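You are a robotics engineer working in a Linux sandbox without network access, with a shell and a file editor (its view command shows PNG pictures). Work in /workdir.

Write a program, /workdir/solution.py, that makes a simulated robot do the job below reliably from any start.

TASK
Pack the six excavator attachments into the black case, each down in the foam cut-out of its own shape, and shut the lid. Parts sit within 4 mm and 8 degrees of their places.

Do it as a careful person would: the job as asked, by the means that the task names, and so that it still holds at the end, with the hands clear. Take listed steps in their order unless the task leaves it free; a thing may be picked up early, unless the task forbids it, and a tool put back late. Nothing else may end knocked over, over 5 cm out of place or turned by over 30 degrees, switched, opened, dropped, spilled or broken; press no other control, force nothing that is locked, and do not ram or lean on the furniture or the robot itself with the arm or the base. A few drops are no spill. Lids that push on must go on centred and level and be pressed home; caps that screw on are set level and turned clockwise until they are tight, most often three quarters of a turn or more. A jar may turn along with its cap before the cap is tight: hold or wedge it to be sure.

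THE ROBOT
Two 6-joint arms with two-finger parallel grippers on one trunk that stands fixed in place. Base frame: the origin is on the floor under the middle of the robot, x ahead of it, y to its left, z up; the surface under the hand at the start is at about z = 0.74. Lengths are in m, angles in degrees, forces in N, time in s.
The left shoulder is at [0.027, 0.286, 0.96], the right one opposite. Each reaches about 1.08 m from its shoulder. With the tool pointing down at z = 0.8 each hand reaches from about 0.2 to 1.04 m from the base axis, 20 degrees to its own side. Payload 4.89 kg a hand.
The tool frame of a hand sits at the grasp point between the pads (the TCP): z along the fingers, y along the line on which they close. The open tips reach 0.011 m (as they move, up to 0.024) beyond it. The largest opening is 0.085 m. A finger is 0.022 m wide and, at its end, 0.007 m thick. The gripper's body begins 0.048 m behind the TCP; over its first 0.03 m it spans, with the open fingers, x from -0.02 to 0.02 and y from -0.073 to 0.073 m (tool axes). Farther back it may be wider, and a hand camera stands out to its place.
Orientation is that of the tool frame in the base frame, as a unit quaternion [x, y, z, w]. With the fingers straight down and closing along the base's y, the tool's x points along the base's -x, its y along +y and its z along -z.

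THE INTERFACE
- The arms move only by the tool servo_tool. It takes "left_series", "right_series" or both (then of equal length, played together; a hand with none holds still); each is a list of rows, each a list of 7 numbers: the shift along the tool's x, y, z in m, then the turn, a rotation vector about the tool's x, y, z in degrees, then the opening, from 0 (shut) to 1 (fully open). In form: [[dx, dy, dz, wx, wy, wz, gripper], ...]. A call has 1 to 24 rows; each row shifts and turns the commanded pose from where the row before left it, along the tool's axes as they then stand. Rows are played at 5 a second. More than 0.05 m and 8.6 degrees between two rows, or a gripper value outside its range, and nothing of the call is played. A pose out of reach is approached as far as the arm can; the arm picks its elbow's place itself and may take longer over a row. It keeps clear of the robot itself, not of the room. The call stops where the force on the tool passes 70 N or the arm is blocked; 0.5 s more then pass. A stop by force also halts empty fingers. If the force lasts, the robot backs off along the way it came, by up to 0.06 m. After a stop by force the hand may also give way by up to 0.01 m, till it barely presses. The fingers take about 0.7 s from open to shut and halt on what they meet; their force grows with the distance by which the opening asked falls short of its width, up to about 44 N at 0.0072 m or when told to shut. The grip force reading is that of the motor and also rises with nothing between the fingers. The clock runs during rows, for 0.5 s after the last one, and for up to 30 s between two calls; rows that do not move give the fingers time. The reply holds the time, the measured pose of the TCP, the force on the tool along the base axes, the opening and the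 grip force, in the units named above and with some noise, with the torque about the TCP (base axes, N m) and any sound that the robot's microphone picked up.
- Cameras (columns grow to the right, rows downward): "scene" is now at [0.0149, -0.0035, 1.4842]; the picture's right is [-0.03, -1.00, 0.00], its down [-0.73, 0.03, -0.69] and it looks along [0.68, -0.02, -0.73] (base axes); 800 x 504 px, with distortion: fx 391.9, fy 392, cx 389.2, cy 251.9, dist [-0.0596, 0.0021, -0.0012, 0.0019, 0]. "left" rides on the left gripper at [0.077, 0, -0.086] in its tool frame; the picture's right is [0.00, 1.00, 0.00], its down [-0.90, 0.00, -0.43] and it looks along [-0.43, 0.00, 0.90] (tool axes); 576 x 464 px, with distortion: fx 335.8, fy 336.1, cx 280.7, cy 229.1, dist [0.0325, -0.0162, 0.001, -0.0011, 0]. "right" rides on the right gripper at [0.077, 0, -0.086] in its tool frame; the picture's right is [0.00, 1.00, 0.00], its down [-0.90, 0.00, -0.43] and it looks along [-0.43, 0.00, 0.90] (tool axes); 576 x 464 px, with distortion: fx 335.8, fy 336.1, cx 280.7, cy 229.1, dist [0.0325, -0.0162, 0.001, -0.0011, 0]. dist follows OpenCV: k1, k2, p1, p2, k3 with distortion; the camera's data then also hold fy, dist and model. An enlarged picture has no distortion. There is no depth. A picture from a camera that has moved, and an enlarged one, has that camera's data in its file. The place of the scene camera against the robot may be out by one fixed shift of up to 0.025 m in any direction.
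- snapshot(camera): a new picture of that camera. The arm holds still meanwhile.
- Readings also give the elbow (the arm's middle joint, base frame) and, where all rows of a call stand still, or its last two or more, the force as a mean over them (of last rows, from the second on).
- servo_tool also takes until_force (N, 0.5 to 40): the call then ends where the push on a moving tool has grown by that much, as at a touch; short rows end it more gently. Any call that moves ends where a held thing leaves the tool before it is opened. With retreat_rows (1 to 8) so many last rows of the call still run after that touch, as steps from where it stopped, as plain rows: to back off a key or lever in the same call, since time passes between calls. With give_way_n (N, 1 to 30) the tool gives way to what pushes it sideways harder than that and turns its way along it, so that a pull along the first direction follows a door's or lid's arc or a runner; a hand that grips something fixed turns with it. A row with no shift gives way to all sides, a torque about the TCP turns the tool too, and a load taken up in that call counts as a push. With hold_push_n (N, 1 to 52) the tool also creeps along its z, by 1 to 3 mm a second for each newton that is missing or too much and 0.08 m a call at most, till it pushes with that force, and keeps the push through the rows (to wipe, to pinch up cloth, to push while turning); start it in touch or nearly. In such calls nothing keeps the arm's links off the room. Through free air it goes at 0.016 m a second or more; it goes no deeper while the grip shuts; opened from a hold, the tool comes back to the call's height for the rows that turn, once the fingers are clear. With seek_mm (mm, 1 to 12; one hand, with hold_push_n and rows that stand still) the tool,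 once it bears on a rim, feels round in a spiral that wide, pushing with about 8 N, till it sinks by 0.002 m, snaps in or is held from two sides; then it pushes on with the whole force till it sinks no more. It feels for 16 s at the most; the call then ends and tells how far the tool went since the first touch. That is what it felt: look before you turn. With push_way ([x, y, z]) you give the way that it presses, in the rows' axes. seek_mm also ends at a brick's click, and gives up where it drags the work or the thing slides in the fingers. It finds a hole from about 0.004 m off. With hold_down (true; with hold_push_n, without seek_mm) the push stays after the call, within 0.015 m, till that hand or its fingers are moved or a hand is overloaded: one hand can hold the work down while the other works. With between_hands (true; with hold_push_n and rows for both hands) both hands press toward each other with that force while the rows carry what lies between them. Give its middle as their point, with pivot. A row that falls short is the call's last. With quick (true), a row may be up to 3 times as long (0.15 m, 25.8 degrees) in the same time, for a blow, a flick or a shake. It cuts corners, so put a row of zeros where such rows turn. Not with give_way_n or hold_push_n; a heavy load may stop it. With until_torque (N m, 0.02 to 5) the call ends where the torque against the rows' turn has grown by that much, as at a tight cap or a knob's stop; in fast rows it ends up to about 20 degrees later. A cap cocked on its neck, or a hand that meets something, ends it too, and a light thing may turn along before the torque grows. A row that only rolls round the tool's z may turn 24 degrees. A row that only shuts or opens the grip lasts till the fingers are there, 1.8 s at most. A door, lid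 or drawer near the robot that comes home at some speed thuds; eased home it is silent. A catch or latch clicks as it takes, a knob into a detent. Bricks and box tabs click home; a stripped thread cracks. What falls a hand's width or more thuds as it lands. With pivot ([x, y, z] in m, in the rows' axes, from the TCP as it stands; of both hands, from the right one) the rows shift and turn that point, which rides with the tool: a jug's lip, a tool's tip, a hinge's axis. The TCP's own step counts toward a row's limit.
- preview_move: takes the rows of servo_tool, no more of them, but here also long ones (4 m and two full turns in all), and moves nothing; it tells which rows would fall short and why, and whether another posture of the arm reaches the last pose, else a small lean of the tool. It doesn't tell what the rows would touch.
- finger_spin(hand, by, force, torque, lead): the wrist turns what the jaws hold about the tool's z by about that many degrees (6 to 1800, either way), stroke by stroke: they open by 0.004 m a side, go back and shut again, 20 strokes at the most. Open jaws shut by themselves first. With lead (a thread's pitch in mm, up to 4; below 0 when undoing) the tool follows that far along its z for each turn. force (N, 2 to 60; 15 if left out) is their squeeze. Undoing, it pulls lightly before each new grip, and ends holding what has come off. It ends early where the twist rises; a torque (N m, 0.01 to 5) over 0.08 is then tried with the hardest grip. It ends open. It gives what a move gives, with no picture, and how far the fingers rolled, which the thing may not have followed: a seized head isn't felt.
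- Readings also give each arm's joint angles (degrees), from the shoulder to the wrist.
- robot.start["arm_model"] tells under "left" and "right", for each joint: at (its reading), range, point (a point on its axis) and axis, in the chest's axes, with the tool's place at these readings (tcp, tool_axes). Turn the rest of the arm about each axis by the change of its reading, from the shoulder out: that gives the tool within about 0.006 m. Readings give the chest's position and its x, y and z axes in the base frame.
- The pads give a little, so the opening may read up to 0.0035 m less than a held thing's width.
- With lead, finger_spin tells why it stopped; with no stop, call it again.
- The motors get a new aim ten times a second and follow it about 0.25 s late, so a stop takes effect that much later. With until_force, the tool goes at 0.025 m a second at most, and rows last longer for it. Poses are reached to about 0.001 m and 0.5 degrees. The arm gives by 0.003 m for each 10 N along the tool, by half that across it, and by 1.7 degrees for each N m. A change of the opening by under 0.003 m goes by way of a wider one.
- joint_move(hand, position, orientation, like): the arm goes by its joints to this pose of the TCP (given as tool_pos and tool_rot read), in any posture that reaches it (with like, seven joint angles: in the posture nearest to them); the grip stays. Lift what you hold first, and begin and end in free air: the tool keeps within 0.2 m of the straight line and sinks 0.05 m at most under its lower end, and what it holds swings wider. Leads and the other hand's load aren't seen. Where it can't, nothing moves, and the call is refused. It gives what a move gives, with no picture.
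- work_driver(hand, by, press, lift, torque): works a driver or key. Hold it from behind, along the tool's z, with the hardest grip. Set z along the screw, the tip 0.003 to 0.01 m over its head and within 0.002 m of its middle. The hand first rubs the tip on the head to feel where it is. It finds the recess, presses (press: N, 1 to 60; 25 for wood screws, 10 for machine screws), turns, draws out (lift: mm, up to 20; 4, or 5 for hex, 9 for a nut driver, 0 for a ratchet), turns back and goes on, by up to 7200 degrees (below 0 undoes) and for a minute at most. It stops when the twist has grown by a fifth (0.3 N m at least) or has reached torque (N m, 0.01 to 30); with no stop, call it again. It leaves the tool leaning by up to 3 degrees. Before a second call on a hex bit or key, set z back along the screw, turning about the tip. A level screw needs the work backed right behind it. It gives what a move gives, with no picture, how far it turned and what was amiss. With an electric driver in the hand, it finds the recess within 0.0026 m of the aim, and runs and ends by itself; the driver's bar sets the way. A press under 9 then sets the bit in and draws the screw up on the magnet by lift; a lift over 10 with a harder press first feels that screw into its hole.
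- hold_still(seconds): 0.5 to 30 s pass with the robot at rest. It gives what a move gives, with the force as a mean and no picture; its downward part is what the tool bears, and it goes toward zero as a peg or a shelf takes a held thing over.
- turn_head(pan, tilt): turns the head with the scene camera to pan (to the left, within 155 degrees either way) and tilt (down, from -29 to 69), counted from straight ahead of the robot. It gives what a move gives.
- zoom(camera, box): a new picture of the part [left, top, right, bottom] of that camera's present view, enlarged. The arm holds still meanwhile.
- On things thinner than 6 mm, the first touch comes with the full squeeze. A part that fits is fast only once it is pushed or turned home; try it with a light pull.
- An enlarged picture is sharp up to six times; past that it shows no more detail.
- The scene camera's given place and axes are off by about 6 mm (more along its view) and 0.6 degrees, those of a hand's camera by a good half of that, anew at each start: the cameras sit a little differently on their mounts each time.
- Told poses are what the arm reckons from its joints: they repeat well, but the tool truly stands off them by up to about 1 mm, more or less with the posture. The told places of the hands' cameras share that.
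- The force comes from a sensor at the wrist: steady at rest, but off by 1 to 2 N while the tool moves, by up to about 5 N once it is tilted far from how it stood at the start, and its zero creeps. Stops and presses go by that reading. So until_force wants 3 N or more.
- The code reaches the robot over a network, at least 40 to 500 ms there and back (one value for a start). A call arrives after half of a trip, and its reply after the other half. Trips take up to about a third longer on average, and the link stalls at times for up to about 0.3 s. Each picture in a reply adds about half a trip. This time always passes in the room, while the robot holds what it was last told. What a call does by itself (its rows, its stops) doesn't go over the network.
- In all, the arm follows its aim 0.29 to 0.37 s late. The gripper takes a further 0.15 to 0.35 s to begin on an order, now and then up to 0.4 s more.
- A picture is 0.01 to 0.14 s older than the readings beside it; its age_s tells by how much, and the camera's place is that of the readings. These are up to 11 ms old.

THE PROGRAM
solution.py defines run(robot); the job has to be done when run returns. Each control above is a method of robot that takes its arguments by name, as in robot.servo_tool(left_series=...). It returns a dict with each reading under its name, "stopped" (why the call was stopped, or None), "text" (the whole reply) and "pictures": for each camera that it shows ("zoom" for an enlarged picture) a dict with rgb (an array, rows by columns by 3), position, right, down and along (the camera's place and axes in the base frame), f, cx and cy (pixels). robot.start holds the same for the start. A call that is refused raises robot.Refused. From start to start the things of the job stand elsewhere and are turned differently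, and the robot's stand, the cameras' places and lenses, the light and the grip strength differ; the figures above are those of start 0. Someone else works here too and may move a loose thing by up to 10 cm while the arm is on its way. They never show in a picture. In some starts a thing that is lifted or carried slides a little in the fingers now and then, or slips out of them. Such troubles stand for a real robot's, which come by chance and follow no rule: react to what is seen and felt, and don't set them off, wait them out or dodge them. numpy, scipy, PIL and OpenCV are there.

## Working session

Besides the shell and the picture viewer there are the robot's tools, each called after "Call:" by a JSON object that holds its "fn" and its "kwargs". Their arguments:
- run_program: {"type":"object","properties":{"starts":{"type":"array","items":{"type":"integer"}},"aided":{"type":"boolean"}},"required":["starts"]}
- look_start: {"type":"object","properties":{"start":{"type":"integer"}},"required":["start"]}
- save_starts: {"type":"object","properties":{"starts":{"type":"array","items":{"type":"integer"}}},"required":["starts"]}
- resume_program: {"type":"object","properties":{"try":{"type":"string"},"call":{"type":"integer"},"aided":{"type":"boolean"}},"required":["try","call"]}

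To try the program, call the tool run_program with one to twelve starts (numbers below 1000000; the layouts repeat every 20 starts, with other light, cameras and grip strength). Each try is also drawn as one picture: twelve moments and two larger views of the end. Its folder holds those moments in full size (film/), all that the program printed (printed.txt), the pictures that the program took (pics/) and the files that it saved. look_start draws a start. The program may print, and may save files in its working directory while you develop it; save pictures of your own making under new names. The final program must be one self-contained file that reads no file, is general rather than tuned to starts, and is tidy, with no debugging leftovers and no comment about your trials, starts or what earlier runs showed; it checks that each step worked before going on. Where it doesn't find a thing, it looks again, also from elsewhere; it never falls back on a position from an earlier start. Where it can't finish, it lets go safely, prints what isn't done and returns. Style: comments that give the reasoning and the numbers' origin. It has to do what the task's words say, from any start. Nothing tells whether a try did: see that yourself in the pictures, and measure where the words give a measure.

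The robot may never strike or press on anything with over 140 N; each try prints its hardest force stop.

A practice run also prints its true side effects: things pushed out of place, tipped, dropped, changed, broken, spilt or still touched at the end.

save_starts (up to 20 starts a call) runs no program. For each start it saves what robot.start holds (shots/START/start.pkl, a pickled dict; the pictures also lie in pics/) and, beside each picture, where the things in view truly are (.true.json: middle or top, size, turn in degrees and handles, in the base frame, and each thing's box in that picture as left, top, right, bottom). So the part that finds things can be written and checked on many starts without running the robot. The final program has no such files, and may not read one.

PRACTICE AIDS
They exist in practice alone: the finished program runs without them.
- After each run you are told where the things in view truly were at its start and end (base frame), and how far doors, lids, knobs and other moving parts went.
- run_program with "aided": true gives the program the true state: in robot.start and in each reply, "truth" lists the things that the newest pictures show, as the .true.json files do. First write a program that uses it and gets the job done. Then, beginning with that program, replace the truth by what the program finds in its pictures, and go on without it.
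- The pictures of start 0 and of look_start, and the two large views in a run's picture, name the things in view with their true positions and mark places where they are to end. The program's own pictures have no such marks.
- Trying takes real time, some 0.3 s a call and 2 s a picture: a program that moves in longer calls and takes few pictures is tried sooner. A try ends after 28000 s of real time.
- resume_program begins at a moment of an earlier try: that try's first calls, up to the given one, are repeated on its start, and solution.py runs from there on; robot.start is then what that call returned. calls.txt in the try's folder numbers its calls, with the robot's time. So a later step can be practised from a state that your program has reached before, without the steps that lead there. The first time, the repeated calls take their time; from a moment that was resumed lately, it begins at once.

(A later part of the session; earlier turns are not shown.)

```bash
cd /workdir && cat src/30_arm.py src/40_motion.py
```

```text
# ------------------------------------------------------------------ the arms and their room

FULL_OPENING = 0.085
DOWN = frame(np.diag([-1.0, 1.0, -1.0]))  # the tool pointing down, its camera on the robot's side


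def tip_reach(opening):
    """How far the fingertips pass the TCP: the 57 mm links swing them from 24 mm (shut) to 11 mm (open)."""
    return 0.0243 - 0.057 + np.sqrt(0.057 ** 2 - (opening / 2 - 0.006) ** 2)


FINGER_BALLS = 20  # so many of the hand's balls, the first, are the fingers themselves


def hand_balls(opening):
    """Balls (x, y, z, radius) in the tool frame that cover the gripper, read off pictures of its sides."""
    u, t, k = opening / 2 / MM, tip_reach(opening) / MM, opening / FULL_OPENING
    balls = [(x, s * (u + y), t, 0) for s in (1, -1) for x in (-11, 11) for y in (0, 7)]
    balls += [(x, s * (u + 6.5), t - z, 7) for s in (1, -1) for x in (-5, 5) for z in (11, 24, 37)]
    for s in (1, -1):
        outer = np.linspace((u + 22, t - 48), (55 + 9 * k, -62 - 24 * k), 4)
        inner = np.linspace((u + 6, t - 46), (13, -76), 3)
        balls += [(0, s * y, z, 9) for y, z in outer]
        balls += [(x, s * y, z, 8) for y, z in inner for x in (-11, 11)]
        balls += [(0, s * 22, -85, 21)]
    balls += [(0, 0, -68, 21), (81, 0, -102, 21), (55, 0, -118, 10), (-42, 0, -95, 17), (-42, 0, -110, 17),
              (-41, 0, -177, 7)]
    balls += [(0, 0, z, 39.5) for z in range(-125, -270, -18)]
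    return np.array(balls) * MM


def finger_shape(opening):
    """The fingers as the hand's own camera sees them: what they may hide."""
    u, t = opening / 2 / MM, tip_reach(opening) / MM
    prisms = [box(-21, 21, -45, 45, -100, -47)]
    for s in (1, -1):
        prisms += [box(-11.2, 11.2, s * u, s * (u + 13), t - 42, t),
                   Prism("x", -20, 20, [(s * (u - 3), t - 40), (s * (u + 30), t - 38), (s * 75, -90), (s * 5, -75)])]
    return Shape(prisms, 1.0)


class Arm:
    """Closed-form kinematics of one arm in the posture it starts in: elbow up, wrist towards the robot."""

    def __init__(self, model, chest):
        point, axis = np.array(model["point"]) + chest, np.array(model["axis"])

        def across(a, b):
            return np.linalg.norm(np.cross(point[a] - point[b], axis[1]))
        self.shoulder = np.r_[point[0, :2], point[1, 2]]
        self.upper, self.fore = across(3, 1), across(4, 3)
        self.offset = (point[5] - point[0]) @ axis[1]
        self.wrist = abs((point[6] - point[5]) @ axis[5])
        self.tool = abs((np.array(model["tcp"]) + chest - point[5]) @ axis[6])

    def solve(self, tools):
        """For tool poses: reach to spare (m; below 0 if there is no sound posture), the last joint's
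        angle and balls that cover the wrist, the forearm and the elbow."""
        z = tools[:, :3, 2]
        centre = tools[:, :3, 3] - self.tool * z
        d = centre - self.shoulder
        radius = np.maximum(np.hypot(d[:, 0], d[:, 1]), 0.15)
        heading = np.arctan2(d[:, 1], d[:, 0]) - np.arcsin(self.offset / radius)
        ahead = np.c_[np.cos(heading), np.sin(heading), 0 * heading]
        left = np.c_[-np.sin(heading), np.cos(heading), 0 * heading]
        link = unit(np.cross(z, left))
        wrist2 = centre - self.wrist * link
        wrist1 = wrist2 - self.offset * left
        span = wrist1 - self.shoulder
        length = np.linalg.norm(span, axis=1)
        spare = self.upper + self.fore - length
        cosine = np.clip((self.upper ** 2 + length ** 2 - self.fore ** 2) / (2 * self.upper * length), -1, 1)
        way = unit(span)
        elbow = self.shoulder + self.upper * (way * cosine[:, None] + np.cross(way, left) * np.sqrt(1 - cosine ** 2)[:, None])
        roll = np.degrees(np.arctan2(-(tools[:, :3, 1] * link).sum(1), -(tools[:, :3, 0] * link).sum(1)))
        # Not sound: the last joint near its stop (175 degrees), the tool near the wrist's axis or folded
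        # back on the forearm, or the arm folded up close to the trunk.
        sound = ((np.abs(roll) < 170) & (np.abs((z * left).sum(1)) < 0.8) & (length > 0.25)
                 & ((z * unit(wrist1 - elbow)).sum(1) > -0.6) & ((link * ahead).sum(1) > -0.2))
        outward = -np.sign(self.offset) * left
        # Generous radii, since the wrist's sensor does not feel what these links touch: the housings
        # are 79 to 116 mm thick and stand 55 mm past their joints.
        chains = [(centre, wrist2 - 0.02 * link, 8, 0.048), (wrist2, wrist1 + 0.02 * outward, 9, 0.05),
                  (wrist1, elbow, 16, 0.061), (elbow, elbow - 0.16 * outward, 4, 0.065)]
        balls = [np.c_[a + (b - a) * t, np.full(len(z), r)] for a, b, n, r in chains for t in np.linspace(0, 1, n)]
        return np.where(sound, spare, -1.0), roll, np.stack(balls, 1)


class Obstacles:
    """Boxes (the bounds of prisms, each in its own frame) and the table's top."""

    def __init__(self, table_z, groups):
        self.table_z = table_z
        self.groups = []
        for pose, prisms in groups:
            lo, hi = (np.array([bound(p.corners, 0) for p in prisms]) for bound in (np.min, np.max))
            self.groups.append((inv(pose), (lo + hi) / 2, (hi - lo) / 2, lo.min(0), hi.max(0)))

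    def room(self, balls, enough=0.03):
        """The gap between each ball and the nearest obstacle; gaps over enough are not told apart."""
        flat_balls = balls.reshape(-1, 4)
        gap = np.minimum(flat_balls[:, 2] - flat_balls[:, 3] - self.table_z, enough)
        for to_local, middle, half, lo, hi in self.groups:
            p = carry(to_local, flat_balls[:, :3])
            near = np.flatnonzero(np.maximum(lo - p, p - hi).max(1) < flat_balls[:, 3] + enough)
            d = np.abs(p[near, None] - middle) - half
            distance = np.linalg.norm(np.maximum(d, 0), axis=2) + np.minimum(d.max(2), 0)
            gap[near] = np.minimum(gap[near], distance.min(1) - flat_balls[near, 3])
        return gap.reshape(balls.shape[:-1])


def placed(tools, balls):
    centres = np.einsum("nij,kj->nki", tools[:, :3, :3], balls[:, :3]) + tools[:, None, :3, 3]
    return np.concatenate([centres, np.broadcast_to(balls[:, 3:], centres.shape[:2] + (1,))], 2)


def grip_frame(grip, flip, lean):
    """The tool's pose in the part's frame. It may lean about the line on which the fingers close; the tips
    then go up by as much as their lower corner dips, and as far on, to keep the pads' touch centred."""
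    lean_sine = np.sin(np.radians(lean))
    return (flat(grip.x * MM, grip.y * MM, grip.z * MM, grip.direction - 90 + flip) @ DOWN
            @ shift(11 * MM * lean_sine, 0, -11 * MM * abs(lean_sine)) @ turn("y", lean) @ shift(z=-tip_reach(grip.width * MM)))


def grips_all_round(part):
    """Grips from every side, for a part that has toppled: (tool pose in the part's frame, width, penalty).
    They close like its usual grips, or across its thickness, wherever the pads find two faces opposite."""
    shape, centre = part.shape, part.shape.centre()
    steps = np.arange(-shape.radius - 0.02, shape.radius + 0.02, 1.5 * MM)
    grid = np.array(list(itertools.product(steps, [0], steps)))
    bases = [turn("z", t) @ flat(grip.x * MM, grip.y * MM, centre[2], grip.direction - 90)
             for grip in part.grips for t in part.turns if t < 180] + [shift(*centre) @ turn("x", 90)]
    for base in bases:
        ends = carry(base, grid - (0, 0.08, 0)), carry(base, grid + (0, 0.08, 0))
        # How far the part reaches to each side, along the closing line.
        faces = np.array([np.max([prism.crossing(*ends[::s]) for prism in shape.prisms], 0) * 0.16 - 0.08 for s in (1, -1)])
        for around, depth in itertools.product(range(0, 360, 15), (-10 * MM, -3 * MM, 4 * MM)):
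            tips = turn("y", around) @ shift(z=depth)
            x, _, z = carry(inv(tips), grid).T
            pad, passed = (np.abs(x) < 11 * MM) & (z < 0), (np.abs(x) < 14 * MM) & (z < 3 * MM)
            reach = faces[:, pad].max(1)
            touch = pad & (z > -37 * MM) & (faces > reach[:, None] - 1.1 * MM).all(0)  # the pads give that much
            area, width = touch.sum() * 1.5 ** 2, reach.sum()  # square mm, m
            if area < 60 or not 0.015 < width < 0.07 or (faces[:, passed].max(1) > reach + 3 * MM).any():
                continue
            off_centre = np.linalg.norm((grid[touch].mean(0) - carry(inv(base), centre))[::2])
            for flip in (0, 180):
                tool = base @ tips @ shift(0, (reach[0] - reach[1]) / 2, -tip_reach(width)) @ turn("z", flip)
                knuckles = placed(tool[None], hand_balls(width)[FINGER_BALLS:])
                if Obstacles(-1.0, [(np.eye(4), shape.prisms)]).room(knuckles).min() > 0:
                    yield tool, width, 200 / area + off_centre / 0.005


@lru_cache(None)
def landings(shape):
    """For a shape that is let go on a table: a tree of directions in it that may point down, and a cost for
    each, from the tilt that it ends in and from how far it falls. It tips until its centre sinks no more."""
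    arms = shape.corners - shape.centre()
    downs = ends = -sides(2000)[:, 2, :3]
    for step in np.radians(np.geomspace(3, 0.3, 200)):
        lowest = arms[(ends @ arms.T).argmax(1)]
        ends = unit(ends - step * unit(lowest - (lowest * ends).sum(1, keepdims=True) * ends))
    tilt, fall = np.degrees(np.arccos(np.clip([-ends[:, 2], (ends * downs).sum(1)], -1, 1)))
    return cKDTree(downs), (tilt + 30 * (tilt > 20)) / 5 + fall / 6


# ------------------------------------------------------------------ moving

class Setback(Exception):
    """A step did not work out. It can be tried again from what the cameras then show."""


def to_chart(tool, near_yaw):
    """A tool pose as place, yaw (the one nearest near_yaw) and lean. On straight lines in these six
    numbers a thing that is held level stays level."""
    turned = Rotation.from_matrix((tool @ DOWN)[:3, :3])
    yaw = near_yaw + wrap(2 * np.degrees(np.arctan2(*turned.as_quat()[2:])) - near_yaw)
    return np.r_[tool[:3, 3], yaw, np.degrees((Rotation.from_euler("z", -yaw, degrees=True) * turned).as_rotvec()[:2])]


def from_chart(q):
    zero = np.zeros(len(q))
    turned = (Rotation.from_rotvec(np.radians(np.c_[zero, zero, q[:, 3]]))
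              * Rotation.from_rotvec(np.radians(np.c_[q[:, 4:], zero])))
    tools = np.tile(np.eye(4), (len(q), 1, 1))
    tools[:, :3, :3], tools[:, :3, 3] = turned.as_matrix(), q[:, :3]
    return tools @ DOWN


def chart_line(a, b, step, degrees):
    count = max(np.linalg.norm((b - a)[:3]) / step, (abs(b[3] - a[3]) + np.linalg.norm((b - a)[4:])) / degrees)
    return np.linspace(a, b, 2 + int(count))


class Space:
    """The room that one hand has, with its fingers at some opening and perhaps a load: (pose in the tool, shape)."""

    def __init__(self, arm, obstacles, opening, load=None):
        self.arm, self.obstacles, self.balls = arm, obstacles, hand_balls(opening)
        if load is not None:
            points = carry(load[0], load[1].points[::12])
            self.balls = np.r_[self.balls, np.c_[points, np.zeros(len(points))]]

    def gaps(self, tools):
        """At each tool pose: the fingers' gap, that of all the rest, the reach to spare and the last joint's angle."""
        tools = np.reshape(tools, (-1, 4, 4))
        spare, roll, links = self.arm.solve(tools)
        gaps = self.obstacles.room(np.concatenate([placed(tools, self.balls), links], 1), 0.06)
        return gaps[:, :FINGER_BALLS].min(1), gaps[:, FINGER_BALLS:].min(1), spare, roll

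    def room(self, tools):
        """The least gap at each tool pose, or -1 where the arm cannot take it."""
        fingers, rest, spare, _ = self.gaps(tools)
        return np.where(spare > 3 * MM, np.minimum(fingers, rest), -1.0)

    def strain(self, tools):
        """How awkward each tool pose is, from 0 to infinite. The fingers are placed to 1 mm and may come that
        near to things; the rest needs 7 mm and should have 20. Spare reach leaves room for corrections."""
        fingers, rest, spare, roll = self.gaps(tools)
        cost = (np.maximum(0, 5 - fingers / MM) + np.maximum(0, 20 - rest / MM) * 0.6
                + np.maximum(0, 35 - spare / MM) * 0.2 + (roll / 130) ** 2)
        return np.where((fingers > 1 * MM) & (rest > 7 * MM) & (spare > 6 * MM), cost, np.inf).reshape(np.shape(tools)[:-2])

    def chart(self, tool):
        """The last joint does not turn full circle, so the yaw is counted the way that it turns."""
        return to_chart(tool, self.arm.solve(tool[None])[1][0])

    def route(self, start, goal, margin):
        """Corners, in the chart, of a short and low way that keeps margin off everything; None if there is none.
        Near ends that have less room it keeps as much as they have."""
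        ends = np.array([self.chart(start), self.chart(goal)])
        end_room = np.maximum(self.room([start, goal]), -0.01) - 1.5 * MM

        def clear(q):
            away = np.linalg.norm(q[:, None, :3] - ends[:, :3], axis=2)
            return self.room(from_chart(q)) >= np.minimum(margin, (end_room + 0.1 * away).min(1))

        def straight(a, b):
            return clear(chart_line(a, b, 0.012, 5)[1:]).all()
        if straight(*ends):
            return ends
        # The way is sought among places over and behind both ends and on a grid, each in three attitudes.
        places = [tool[:3, 3] + (0, 0, up) - back * tool[:3, 2] for tool in (start, goal)
                  for up, back in ((0.015, 0), (0.03, 0), (0.06, 0), (0.12, 0), (0, 0.04), (0, 0.1), (0, 0.2))]
        low = max(ends[:, 2].min(), self.obstacles.table_z + 0.06)
        heights = np.r_[low + np.array([0, 0.028, 0.05]), self.obstacles.table_z + np.array([0.17, 0.25, 0.33, 0.41])]
        places += itertools.product(np.arange(0.35, 1.0, 0.08), np.arange(-0.48, 0.5, 0.08), heights)
        nodes = np.array([np.r_[place, q[3:]] for q in (*ends, ends.mean(0)) for place in places])
        nodes = np.r_[ends, nodes[clear(nodes)]]
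        pairs = cKDTree(nodes[:, :3]).query_pairs(0.125, output_type="ndarray")
        d = np.abs(nodes[pairs[:, 0]] - nodes[pairs[:, 1]])
        keep = (d[:, :3].sum(1) < 1e-6) | (d[:, 3:].sum(1) < 1e-6) | (pairs[:, 0] < 2)
        pairs = np.r_[pairs[keep], [(end, k) for end in (0, 1) for k in range(2, len(nodes))
                                    if 0.125 < np.linalg.norm(nodes[k, :3] - ends[end, :3]) < 0.25] or np.zeros((0, 2), int)]
        d = np.abs(nodes[pairs[:, 0]] - nodes[pairs[:, 1]])
        # Height costs extra, since what slips out falls that far.
        graph = csr_matrix((np.linalg.norm(d[:, :3], axis=1) + 2 * d[:, 2] + d[:, 3:].sum(1) / 2000 + 0.005, pairs.T),
                           (len(nodes),) * 2)
        checked = set()
        while True:
            before = dijkstra(graph, directed=False, indices=0, return_predecessors=True)[1]
            if before[1] < 0:
                return None
            path = [1]
            while path[0]:
                path.insert(0, before[path[0]])
            legs = {tuple(sorted(leg)) for leg in zip(path, path[1:])} - checked
            checked |= legs
            blocked = [leg for leg in legs if not straight(*nodes[list(leg)])]
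            if not blocked:
                break
            for leg in blocked:
                graph[leg] = np.inf
        corners = [0]
        while corners[-1] < len(path) - 1:
            at = corners[-1]
            corners.append(next(k for k in range(len(path) - 1, at, -1) if k == at + 1 or straight(nodes[path[at]], nodes[path[k]])))
        return nodes[path][corners]


class Hand:
    def __init__(self, robot, name):
        self.robot, self.name = robot, name
        self.side = 1 if name == "left" else -1
        self.arm = Arm(robot.start["arm_model"][name], np.array(robot.start["chest position"]))
        self.read(robot.start)
        self.aim, self.asked = self.pose, min(self.opening, FULL_OPENING)
        self.camera = Camera(name, robot.start["pictures"][name], self.pose)
        self.track = []  # the places that it has been sent to

    def read(self, reply):
        self.pose = frame(Rotation.from_quat(reply[self.name + "_tool_rot"]).as_matrix(), reply[self.name + "_tool_pos"])
        self.opening = reply[self.name + "_opening"]

    def play(self, tools, openings=None, **options):
        """One row for each tool pose, and one more to come to rest. Tells whether it got to the last."""
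        openings = [self.asked] * len(tools) if openings is None else list(openings)
        steps = list(zip([*tools, tools[-1]], [*openings, openings[-1]]))
        for first in range(0, len(steps), 24):
            rows = []
            for tool, self.asked in steps[first:first + 24]:
                step = untwist(inv(self.aim) @ tool)
                rows.append([*step[:3].tolist(), *np.degrees(step[3:]).tolist(), min(1.0, self.asked / FULL_OPENING)])
                self.aim = tool
                self.track.append(tool[:2, 3])
            reply = self.robot.servo_tool(**{self.name + "_series": rows}, **options)
            self.read(reply)
            # Rows count from the last aim, which the arm meets to 1 mm and 0.5 degrees. If it is
            # farther off, or was stopped, the aim is taken from the readings.
            distance, angle = apart(self.pose, self.aim)
            self.aim = frame((self.pose if angle > 0.7 else self.aim)[:3, :3],
                             (self.pose if distance > 1.3 * MM or reply["stopped"] else self.aim)[:3, 3])
            if reply["stopped"] or distance > 0.012 or angle > 3 or "leant on" in reply["text"]:
                return False
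        return True

    def move(self, tool, step=0.04, **options):
        """A short, straight move."""
        start = to_chart(self.aim, 0)
        return self.play(from_chart(chart_line(start, to_chart(tool, start[3]), step, 8)[1:]), **options)

    def travel(self, goal, space, margin=0.02, step=0.04):
        corners = space.route(self.aim, goal, margin)
        if corners is None:
            raise Setback(f"the {self.name} hand has no free way")
        for a, b in zip(corners, corners[1:]):
            if not self.play(from_chart(chart_line(a, b, step, 8)[1:])):
                raise Setback(f"the {self.name} hand was stopped on its way")

    def fingers(self, opening):
        """Opens or shuts, and gives the fingers time: they start late by up to 0.75 s."""
        self.play([self.aim] * 3, [opening] * 3)

    def holding(self):
        """Shut fingers that are still apart have a part between them: the thinnest hold is 22 mm."""
        return self.asked == 0 and self.opening > 8 * MM

    def look(self, points=None):
        picture = self.robot.zoom(camera=self.name, box=self.camera.box(self.pose, points))["pictures"]["zoom"]
        return View(picture, self.camera, [(self.pose, finger_shape(self.opening))])

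    def boxes(self):
        """The hand, wrist and forearm as obstacles for the other hand."""
        links = self.arm.solve(self.pose[None])[2][0]
        groups = [placed(self.pose[None], hand_balls(self.opening))[0]] + np.array_split(links, 8)
        bounds = [np.c_[(g[:, :3] - g[:, 3:]).min(0), (g[:, :3] + g[:, 3:]).max(0)] / MM for g in groups]
        return [box(*b.ravel()) for b in bounds]
```

```bash
cd /workdir && sed -n 1,330p src/50_job.py
```

```text
# ------------------------------------------------------------------ the job

HIGH = 0.41  # over the table: the hands are then 13 cm above the open lid
STAND_OFF = 0.055  # from a grip back to where the hand looks at the part; the tips are over the tallest part
REACH_IN, LET_GO = 14 * MM, 6 * MM  # how much wider than a part the fingers go round it and leave it
LEANS = (0, 5, -5, 10, -10, 15, -15, 20, -20, 25, -25, 30, -30)
# Where there is no room to come square on, the pads may meet a part askew: it rights itself as they close.
CANTS = (0, 4, -4, 8, -8)
# The tool tipped every way, up to where the gripper's body would meet the table.
TIPPED = np.array([turn("z", way) @ turn("y", tip) @ turn("z", -way) @ DOWN
                   for tip in (0, 20, 35, 45, 52, 58, 64, 70) for way in range(0, 360, 30)])
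RELAY_COST = 7.0  # setting a part down to take it anew counts as much as a gap of 8 mm in place of 20
# Places from which a hand looks over its half of the table: x, y to its own side, height, lean to the middle.
LOOKOUTS = [(0.66, 0.34, HIGH, 0), (0.66, 0.17, HIGH, 10), (0.8, 0.33, 0.34, 12), (0.48, 0.2, HIGH, 0),
            (0.55, 0.48, HIGH, 0)]

# A way to move a part: the tool's poses at both ends, the part's pose in the tool, and whether it is
# only set down on the table, to be taken anew. Failures are counted under key.
Move = namedtuple("Move", "cost hand key width pick place held relay")


def lid_sweep(case, start, edge, lean, first_lean, swivel):
    """Tool poses and openings that take the lid down with an edge (0: front, 1 or -1: a side) loose between
    the fingers. One finger pushes it until its own weight takes over, at about 70 degrees; then it rests on
    the other's pad. The tool ends leaning outwards by lean, so that this pad is a ramp which lets the edge
    down as it draws away. first_lean and swivel tip the tool at the start, to bring it within reach."""
    rests = np.array([(0, 0), (7.5, 0), (LIP[2] - LID_FRONT, LIP[4])]) * MM  # wall and lip: inwards, upwards
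    if edge == 0:  # the lip lets the fingertip stay outside the case to the very end
        origin, last, last_depth = shift(y=LID_FRONT * MM), 0.0, -1 * MM
    else:  # the fingertip has to leave the gap when that is 10 mm
        origin, last, last_depth = flat(edge * RIM_OUTSIDE[0] * MM, -0.17, 0, edge * 90), 3.5, 5 * MM
        rests = rests[:2]
    tools, openings = [], []
    # The last rows are 1 mm long, so that the lid comes home without a thud.
    for angle in np.r_[np.arange(start, last + 11, -2.5), last + np.arange(10, 3, -1), last + np.linspace(3, 0, 13)]:
        slope = np.radians(np.interp(angle, (last, 55, LID_OPEN), (90 - lean, 0, -first_lean)))
        along, across = np.array([np.cos(slope), -np.sin(slope)]), np.array([np.sin(slope), np.cos(slope)])
        top = np.array([0, LID_THICK * MM])
        under = (rests @ across).min() - np.interp(angle, (75, 90), (0, 4 * MM))
        depth = max(0, top @ along) + np.interp(angle, (last, last + 20), (last_depth, 14 * MM))
        over = max(top @ across, (top[1] + depth * np.sin(slope)) / np.cos(slope))  # the top's corner or its face
        opening = min(FULL_OPENING, over - under + 7 * MM)
        tips = frame(np.c_[(-1, 0, 0), (0, *across), (0, *along)], (0, *(along * depth + across * (under + opening / 2))))
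        aside = turn("z", swivel * np.sin(np.radians(min(angle, 90))) ** 2)
        tools.append(lid_frame(case, angle) @ origin @ aside @ tips @ shift(z=-tip_reach(opening)))
        openings.append(opening)
    outwards = -(case @ origin)[:3, 1]
    tools += [shift(*outwards * away) @ tools[-1] for away in np.arange(1, 17) * 1 * MM]
    return np.array(tools), np.array(openings + openings[-1:] * 16)


class Job:
    def __init__(self, robot):
        self.robot = robot
        self.hands = [Hand(robot, name) for name in HANDS]
        self.head = Camera("scene", robot.start["pictures"]["scene"])
        self.table_z, self.case, self.lid = TABLE_Z, None, LID_OPEN
        self.packed = set()
        self.where = {}  # the poses of the other parts, as last seen
        self.trodden = []  # places where parts have lain: there is table under and between them
        self.trail = defaultdict(list)  # for each part, the places where it has lain or been carried
        self.failures = Counter()  # of (part, hand, grip)

    # -------------------------------------------------------------- what stands where

    def things(self, but=None):
        """(pose, shape) of the lid and of the parts."""
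        poses = {**self.where, **{p.name: self.case @ p.seat for p in PARTS if p.name in self.packed}}
        return [(lid_frame(self.case, self.lid), LID)] + [
            (poses[p.name], p.shape) for p in PARTS if p.name in poses and p is not but]

    def obstacles(self, hand, but=None, lid=True):
        """What hand has to keep off. With None for hand, the other arm is left out: it will make way."""
        other = [(np.eye(4), h.boxes()) for h in self.hands if hand not in (h, None)]
        if self.case is None:  # then anything up to the lid's height may be anywhere
            return Obstacles(self.table_z + 0.27, other)
        return Obstacles(self.table_z, other + [(self.case, BASE_BOXES)]
                         + [(lid_frame(self.case, self.lid), LID_BOXES)] * lid
                         + [(pose, shape.prisms) for pose, shape in self.things(but)[1:]])

    def space(self, hand, but=None, load=None):
        return Space(hand.arm, self.obstacles(hand, but), hand.opening, load)

    def foam(self):
        return Foam(name for name in CUT_OUTS if name not in self.packed)

    def rest(self, hand):
        """Takes a hand up and out to its own side."""
        pose = flat(0.42, 0.56 * hand.side, self.table_z + HIGH, -45 * hand.side) @ DOWN
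        if apart(hand.pose, pose)[0] > 0.02:
            hand.travel(pose, self.space(hand), 0.03, 0.048)

    def make_way(self, hand):
        for other in self.hands:
            if other is not hand:
                self.rest(other)

    # -------------------------------------------------------------- looking

    def head_view(self):
        corners = [(*(WORK_MIDDLE + (WORK_HALF - 0.06) * s), self.table_z + z)
                   for s in itertools.product((1, -1), repeat=2) for z in (0, 0.05)]
        picture = self.robot.zoom(camera="scene", box=self.head.box(np.eye(4), corners))["pictures"]["zoom"]
        return View(picture, self.head)

    def table_views(self):
        """Pictures of the table from one place after another, for as long as they are asked for."""
        yield self.head_view()
        for x, y, height, lean in LOOKOUTS:
            for hand in self.hands:
                pose = flat(x, y * hand.side, self.table_z + height, -90 * hand.side) @ DOWN @ turn("y", -lean)
                if y < 0.3 or self.case is not None:
                    self.make_way(hand)
                space = self.space(hand)
                if space.room(pose)[0] > 0.025:
                    hand.travel(pose, space, 0.03, 0.048)
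                    yield hand.look()

    def views_of(self, points, distances):
        """Pictures of these points: up to three from each hand, the nearer first, with as many of them in
        sight and the hand turned as many ways as can be."""
        middle, blockers = points.mean(0), self.things()[:1]
        for hand in sorted(self.hands, key=lambda h: np.linalg.norm(h.pose[:3, 3] - middle)):
            space, fingers, best = Space(hand.arm, self.obstacles(None), hand.opening), finger_shape(hand.opening), {}
            for yaw, lean, distance in itertools.product(range(-150, 151, 30), (0, 15, -15), distances):
                tool = turn("z", yaw) @ DOWN @ turn("y", lean)
                # The points go a little above the picture's middle, clear of the fingers.
                tool[:3, 3] = middle - carry(tool @ hand.camera.mount, (0, -0.12 * distance, distance))
                if space.room(tool)[0] > 0.04:
                    pixels = hand.camera.pixels(tool, points)
                    shown = ((pixels > 0) & (pixels < hand.camera.size)).all(1) & ~hidden(
                        points, (tool @ hand.camera.mount)[:3, 3], blockers + [(tool, fingers)])
                    if yaw not in best or shown.mean() - 0.3 * distance > best[yaw][0]:
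                        best[yaw] = shown.mean() - 0.3 * distance, tool

            def merit(yaws):
                return 2 * min(best[yaw][0] for yaw in yaws) - abs(np.exp(1j * np.radians(yaws)).mean())
            for yaw in sorted(max(itertools.combinations(best, min(3, len(best))), key=merit) if best else (),
                              key=lambda yaw: yaw * hand.side):
                self.make_way(hand)
                hand.travel(best[yaw][1], self.space(hand), 0.035, 0.048)
                yield hand.look(middle + 1.5 * (points - middle))

    def case_views(self):
        grid = itertools.product(np.linspace(-0.14, 0.14, 9), np.linspace(-0.09, 0.09, 7), [FOAM * MM])
        return self.views_of(carry(self.case, list(grid)), (0.29, 0.36))

    def case_in(self, view, near=None):
        result = find_case(view, self.foam(), self.table_z, near)
        return result.pose if result.support > 0.55 and result.seen > 200 else None

    def follow_case(self, view, blockers):
        """The case's pose as a close picture shows it. It is light and may have been nudged."""
        def trial(x=0, y=0):
            return fit([view], self.foam(), self.case @ shift(x * MM, y * MM), spread((1.5, 1.5, 0.5), (0.1, 0.1, 0.5)),
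                       3 * MM, blockers)
        best = trial()
        if best.support < 0.7 or apart(best.pose, self.case)[0] > 2 * MM:
            other = max(itertools.starmap(trial, itertools.product((-8, -4, 0, 4, 8), repeat=2)), key=lambda f: f.support)
            best = other if other.support > best.support + 0.06 else best
        if best.support < 0.5:
            raise Setback("the case is not where it was")
        if apart(best.pose, self.case)[0] > 2 * MM:
            self.case = level(best.pose, self.table_z)
        return best.pose

    def survey(self):
        """Finds the case, measures it and the cameras' places, and notes the parts that were in sight."""
        for hand in self.hands:
            hand.move(shift(z=max(0.0, self.table_z + HIGH - hand.pose[2, 3])) @ hand.aim)
        views, cases = [], []
        for view in self.table_views():
            views.append(view)
            cases.append(self.case_in(view))
            if len(views) >= 3 and any(case is not None for case in cases):
                break
        else:
            raise Setback("the open case was not found")
        self.case = level([case for case in cases if case is not None][-1], self.table_z)
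        sightings = []
        for view in self.case_views():
            case = self.case_in(view, self.case)
            if case is not None:
                sightings.append((view, fit([view], self.foam(), case, spread(5, 2), 2 * MM, self.things()).pose))
        if len(sightings) < 3:
            raise Setback("the case could not be measured")
        self.case = calibrate(sightings, self.table_z)
        self.table_z = self.case[2, 3]
        if cases[0] is not None:
            self.head.fix = inv(views[0].told) @ self.case @ inv(cases[0]) @ views[0].pose
        for part in PARTS:
            finds = [find for find in (self.sight(view, part) for view in views) if find]
            if finds:
                self.where[part.name] = max(finds, key=lambda f: f.merit).pose

    def sight(self, view, part, middle=WORK_MIDDLE, half=WORK_HALF):
        """The part as this picture shows it standing upright, or None."""
        lid = self.things()[:1]
        finds = [find_part(view, part, place, self.case, lid)[0] for place in blobs(view, part, self.case, lid, middle, half)[:4]]
        finds = [f for f in finds if f.merit > 1.0 and f.support > 0.55 and tilt_of(f.pose) < 15]
        return max(finds, key=lambda f: f.merit, default=None)

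    def inspect(self, part, place):
        """Looks closely at a place for the part, however it may lie. A wrong pose may fit one picture, but not three."""
        around = np.r_[ring(*place, part.shape.radius + 0.015), ring(*place, 0.02)]
        views = list(itertools.islice(self.views_of(np.insert(around, 2, self.table_z + 0.025, 1), (0.2, 0.26)), 3))
        lid = self.things()[:1]
        finds = [(find.merit, find.pose) for view in views for spot in blobs(view, part, self.case, lid, place, 0.11)[:2]
                 for find in find_part(view, part, spot, self.case, lid, any_way=True) if find.merit > 0.8]
        fits = [refine(views, part, pose, self.case, self.things()) for _, pose in leading(finds, 8, 10, 0.008)]
        best = max(fits, key=lambda f: f.support - tilt_of(f.pose) / 2500, default=None)
        if best and best.support > 0.55:
            self.where[part.name] = best.pose

    def lost(self):
        return [part for part in PARTS if part.name not in self.packed and part.name not in self.where]

    def search(self):
        """Looks from place after place until it is known where every part is. A part that fell may have
        toppled, so patches of its colour are looked at closely, if within a bounce or a roll of its trail."""
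        tried = defaultdict(list)
        for view in itertools.chain(self.table_views(), self.case_views()):
            for part in self.lost():
                find = self.sight(view, part)
                if find and (find.merit > 1.15 or not self.trail[part.name]):
                    self.where[part.name] = find.pose
                    continue
                places = blobs(view, part, self.case, self.things()[:1], WORK_MIDDLE, WORK_HALF)
                for place in sorted(places, key=lambda p: nearest(p, self.trail[part.name])):
                    if part in self.lost() and nearest(place, self.trail[part.name]) < 0.16 and nearest(place, tried[part.name]) > 0.04:
                        tried[part.name].append(place)
                        self.inspect(part, place)
            if not self.lost():
                return

    def seated(self, view, case, part):
        """Whether the picture shows the part down in its cut-out, within the 4 mm and 8 degrees asked for.
        An empty cut-out has much the same edges, so the colour counts too."""
        seat = case @ part.seat
        result = fit([view], part.shape, seat, spread(1.5, (2, 2, 3)), 3 * MM, self.things(part) + [(case, BASE)])
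        likeness, _ = Clues(view, part, seat[:2, 3], case, self.things()[:1]).judge(result.pose)
        distance, angle = apart(result.pose, seat)
        return (result.support + 0.3 * likeness > 0.75 and distance < 3.2 * MM
                and (tilt_of(result.pose) if part.name == "magnet" else angle) < 6)

    def review(self):
        """Looks where the case stands now and which parts are down in it."""
        confirmed = None
        for view in self.case_views():
            case = self.case_in(view, self.case)
            if case is not None:
                self.case = level(case, self.table_z)
                confirmed = (confirmed or set()) | {
                    part.name for part in PARTS if part.name not in self.where and self.seated(view, case, part)}
                if confirmed >= self.packed:
                    break
        if confirmed is None:
            raise Setback("the case is not where it was")
        self.packed = confirmed

    # -------------------------------------------------------------- choosing a move

    def rate(self, part, pose, taking, cants=(0,)):
        """For each hand, grip, flip and lean: the tool's pose to take the part from pose or to leave it
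        there, and how awkward that is."""
        obstacles, tools, costs = self.obstacles(None, part), [], []
        for hand, grip in itertools.product(self.hands, part.grips):
            space = Space(hand.arm, obstacles, grip.width * MM + (REACH_IN if taking else LET_GO))
            grips = np.array([grip_frame(grip, flip, lean) for flip in (0, 180) for lean in LEANS])
            tips = shift(z=tip_reach(grip.width * MM))
            at = np.array([pose @ turn("z", t) @ grips @ tips @ turn("x", cant) @ inv(tips) for t in part.turns for cant in cants])
            stages = [at, shift(z=0.02) @ at, at @ shift(z=-STAND_OFF) if taking else shift(z=0.04) @ at]
            cost = space.strain(stages).max(0) + 1.2 * np.abs(np.resize(cants, (len(at), 1)))
            best = cost.argmin(0), np.arange(len(grips))
            tools += list(at[best])
            costs += list(cost[best])
        return np.array(tools), np.array(costs)

    def bias(self, hand, pick):
        """A hand keeps to its own side, and to where it already stands."""
        distance, angle = apart(pick @ shift(z=-STAND_OFF), hand.pose)
        return 2 - 4 * hand.side * pick[1, 3] - 2 * (distance < 0.03 and angle < 12)

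    def spots(self, part):
        """Places on free table, where both hands reach well, at which the part could be set down."""
        known = np.r_[self.trodden or np.zeros((0, 2)), carry(self.case, BASE.corners * 0.8)[:, :2],
                      np.reshape([pose[:2, 3] for pose in self.where.values()], (-1, 2))]
        grid = np.array(list(itertools.product(np.arange(0.4, 0.9, 0.02), np.arange(-0.5, 0.5, 0.02))))
        grid = grid[within(cv2.convexHull(known.astype(np.float32))[:, 0], grid)]
        # A ball on the table stands for the part; it keeps 25 mm from other things, for the fingers.
        obstacles = self.obstacles(None, part)
        obstacles.table_z = 0.0
        grid = grid[obstacles.room(np.c_[grid, np.tile((self.table_z + 0.03, part.shape.radius + 0.025), (len(grid), 1))]) > 0]
        return [place for _, place in leading([(-abs(y) - max(x, 0.55), shift(x, y, self.table_z)) for x, y in grid], 8, distance=0.08)]

    def level_moves(self, part):
        """The best move to the cut-out, and, if that is awkward, moves to spots from which it goes better."""
        holds = list(itertools.product(self.hands, part.grips, (0, 180), LEANS))
        keys = [(part.name, hand.name, grip) for hand, grip, _, _ in holds]
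        # Leaning pads touch less of the part.
        own = np.array([grip.penalty + lean ** 2 / 150 + 4 * self.failures[key] for key, (_, grip, _, lean) in zip(keys, holds)])
        picks, to_pick = self.rate(part, self.where[part.name], True, CANTS)
        to_pick += own + [self.bias(hand, pick) for (hand, *_), pick in zip(holds, picks)]

        def best(places, costs, relay):
            k = costs.argmin()
            hand, grip, flip, lean = holds[k]
            return Move(costs[k], hand, keys[k], grip.width * MM, picks[k], places[k], inv(grip_frame(grip, flip, lean)), relay)
        places, to_place = self.rate(part, self.case @ part.seat, False)
        moves = [best(places, to_pick + to_place, False)]
        if moves[0].cost > to_pick.min() + (own + to_place).min() + RELAY_COST:
            for spot, yaw in itertools.product(self.spots(part), np.arange(0, 360 / len(part.turns), 45)):
                tools, at_spot = self.rate(part, spot @ turn("z", yaw), True)
                moves.append(best(tools, to_pick + at_spot + RELAY_COST + (own + at_spot + to_place).min(), True))
        return moves

    def turning_moves(self, part):
        """Moves for a part that has toppled: it is gripped as it lies, turned as far towards upright as the
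        hand can go, and let go on its edge so that it tips the rest of the way."""
        pose, obstacles, table = self.where[part.name], self.obstacles(None, part), Obstacles(self.table_z, [])
        directions, landing = landings(part.shape)
        options = []
        for k, (tool, width, penalty) in enumerate(grips_all_round(part)):
            pick = pose @ tool
            if tilt_of(pick) < 105:
                continue
            parts = TIPPED @ inv(tool)
            tools = TIPPED.copy()
```

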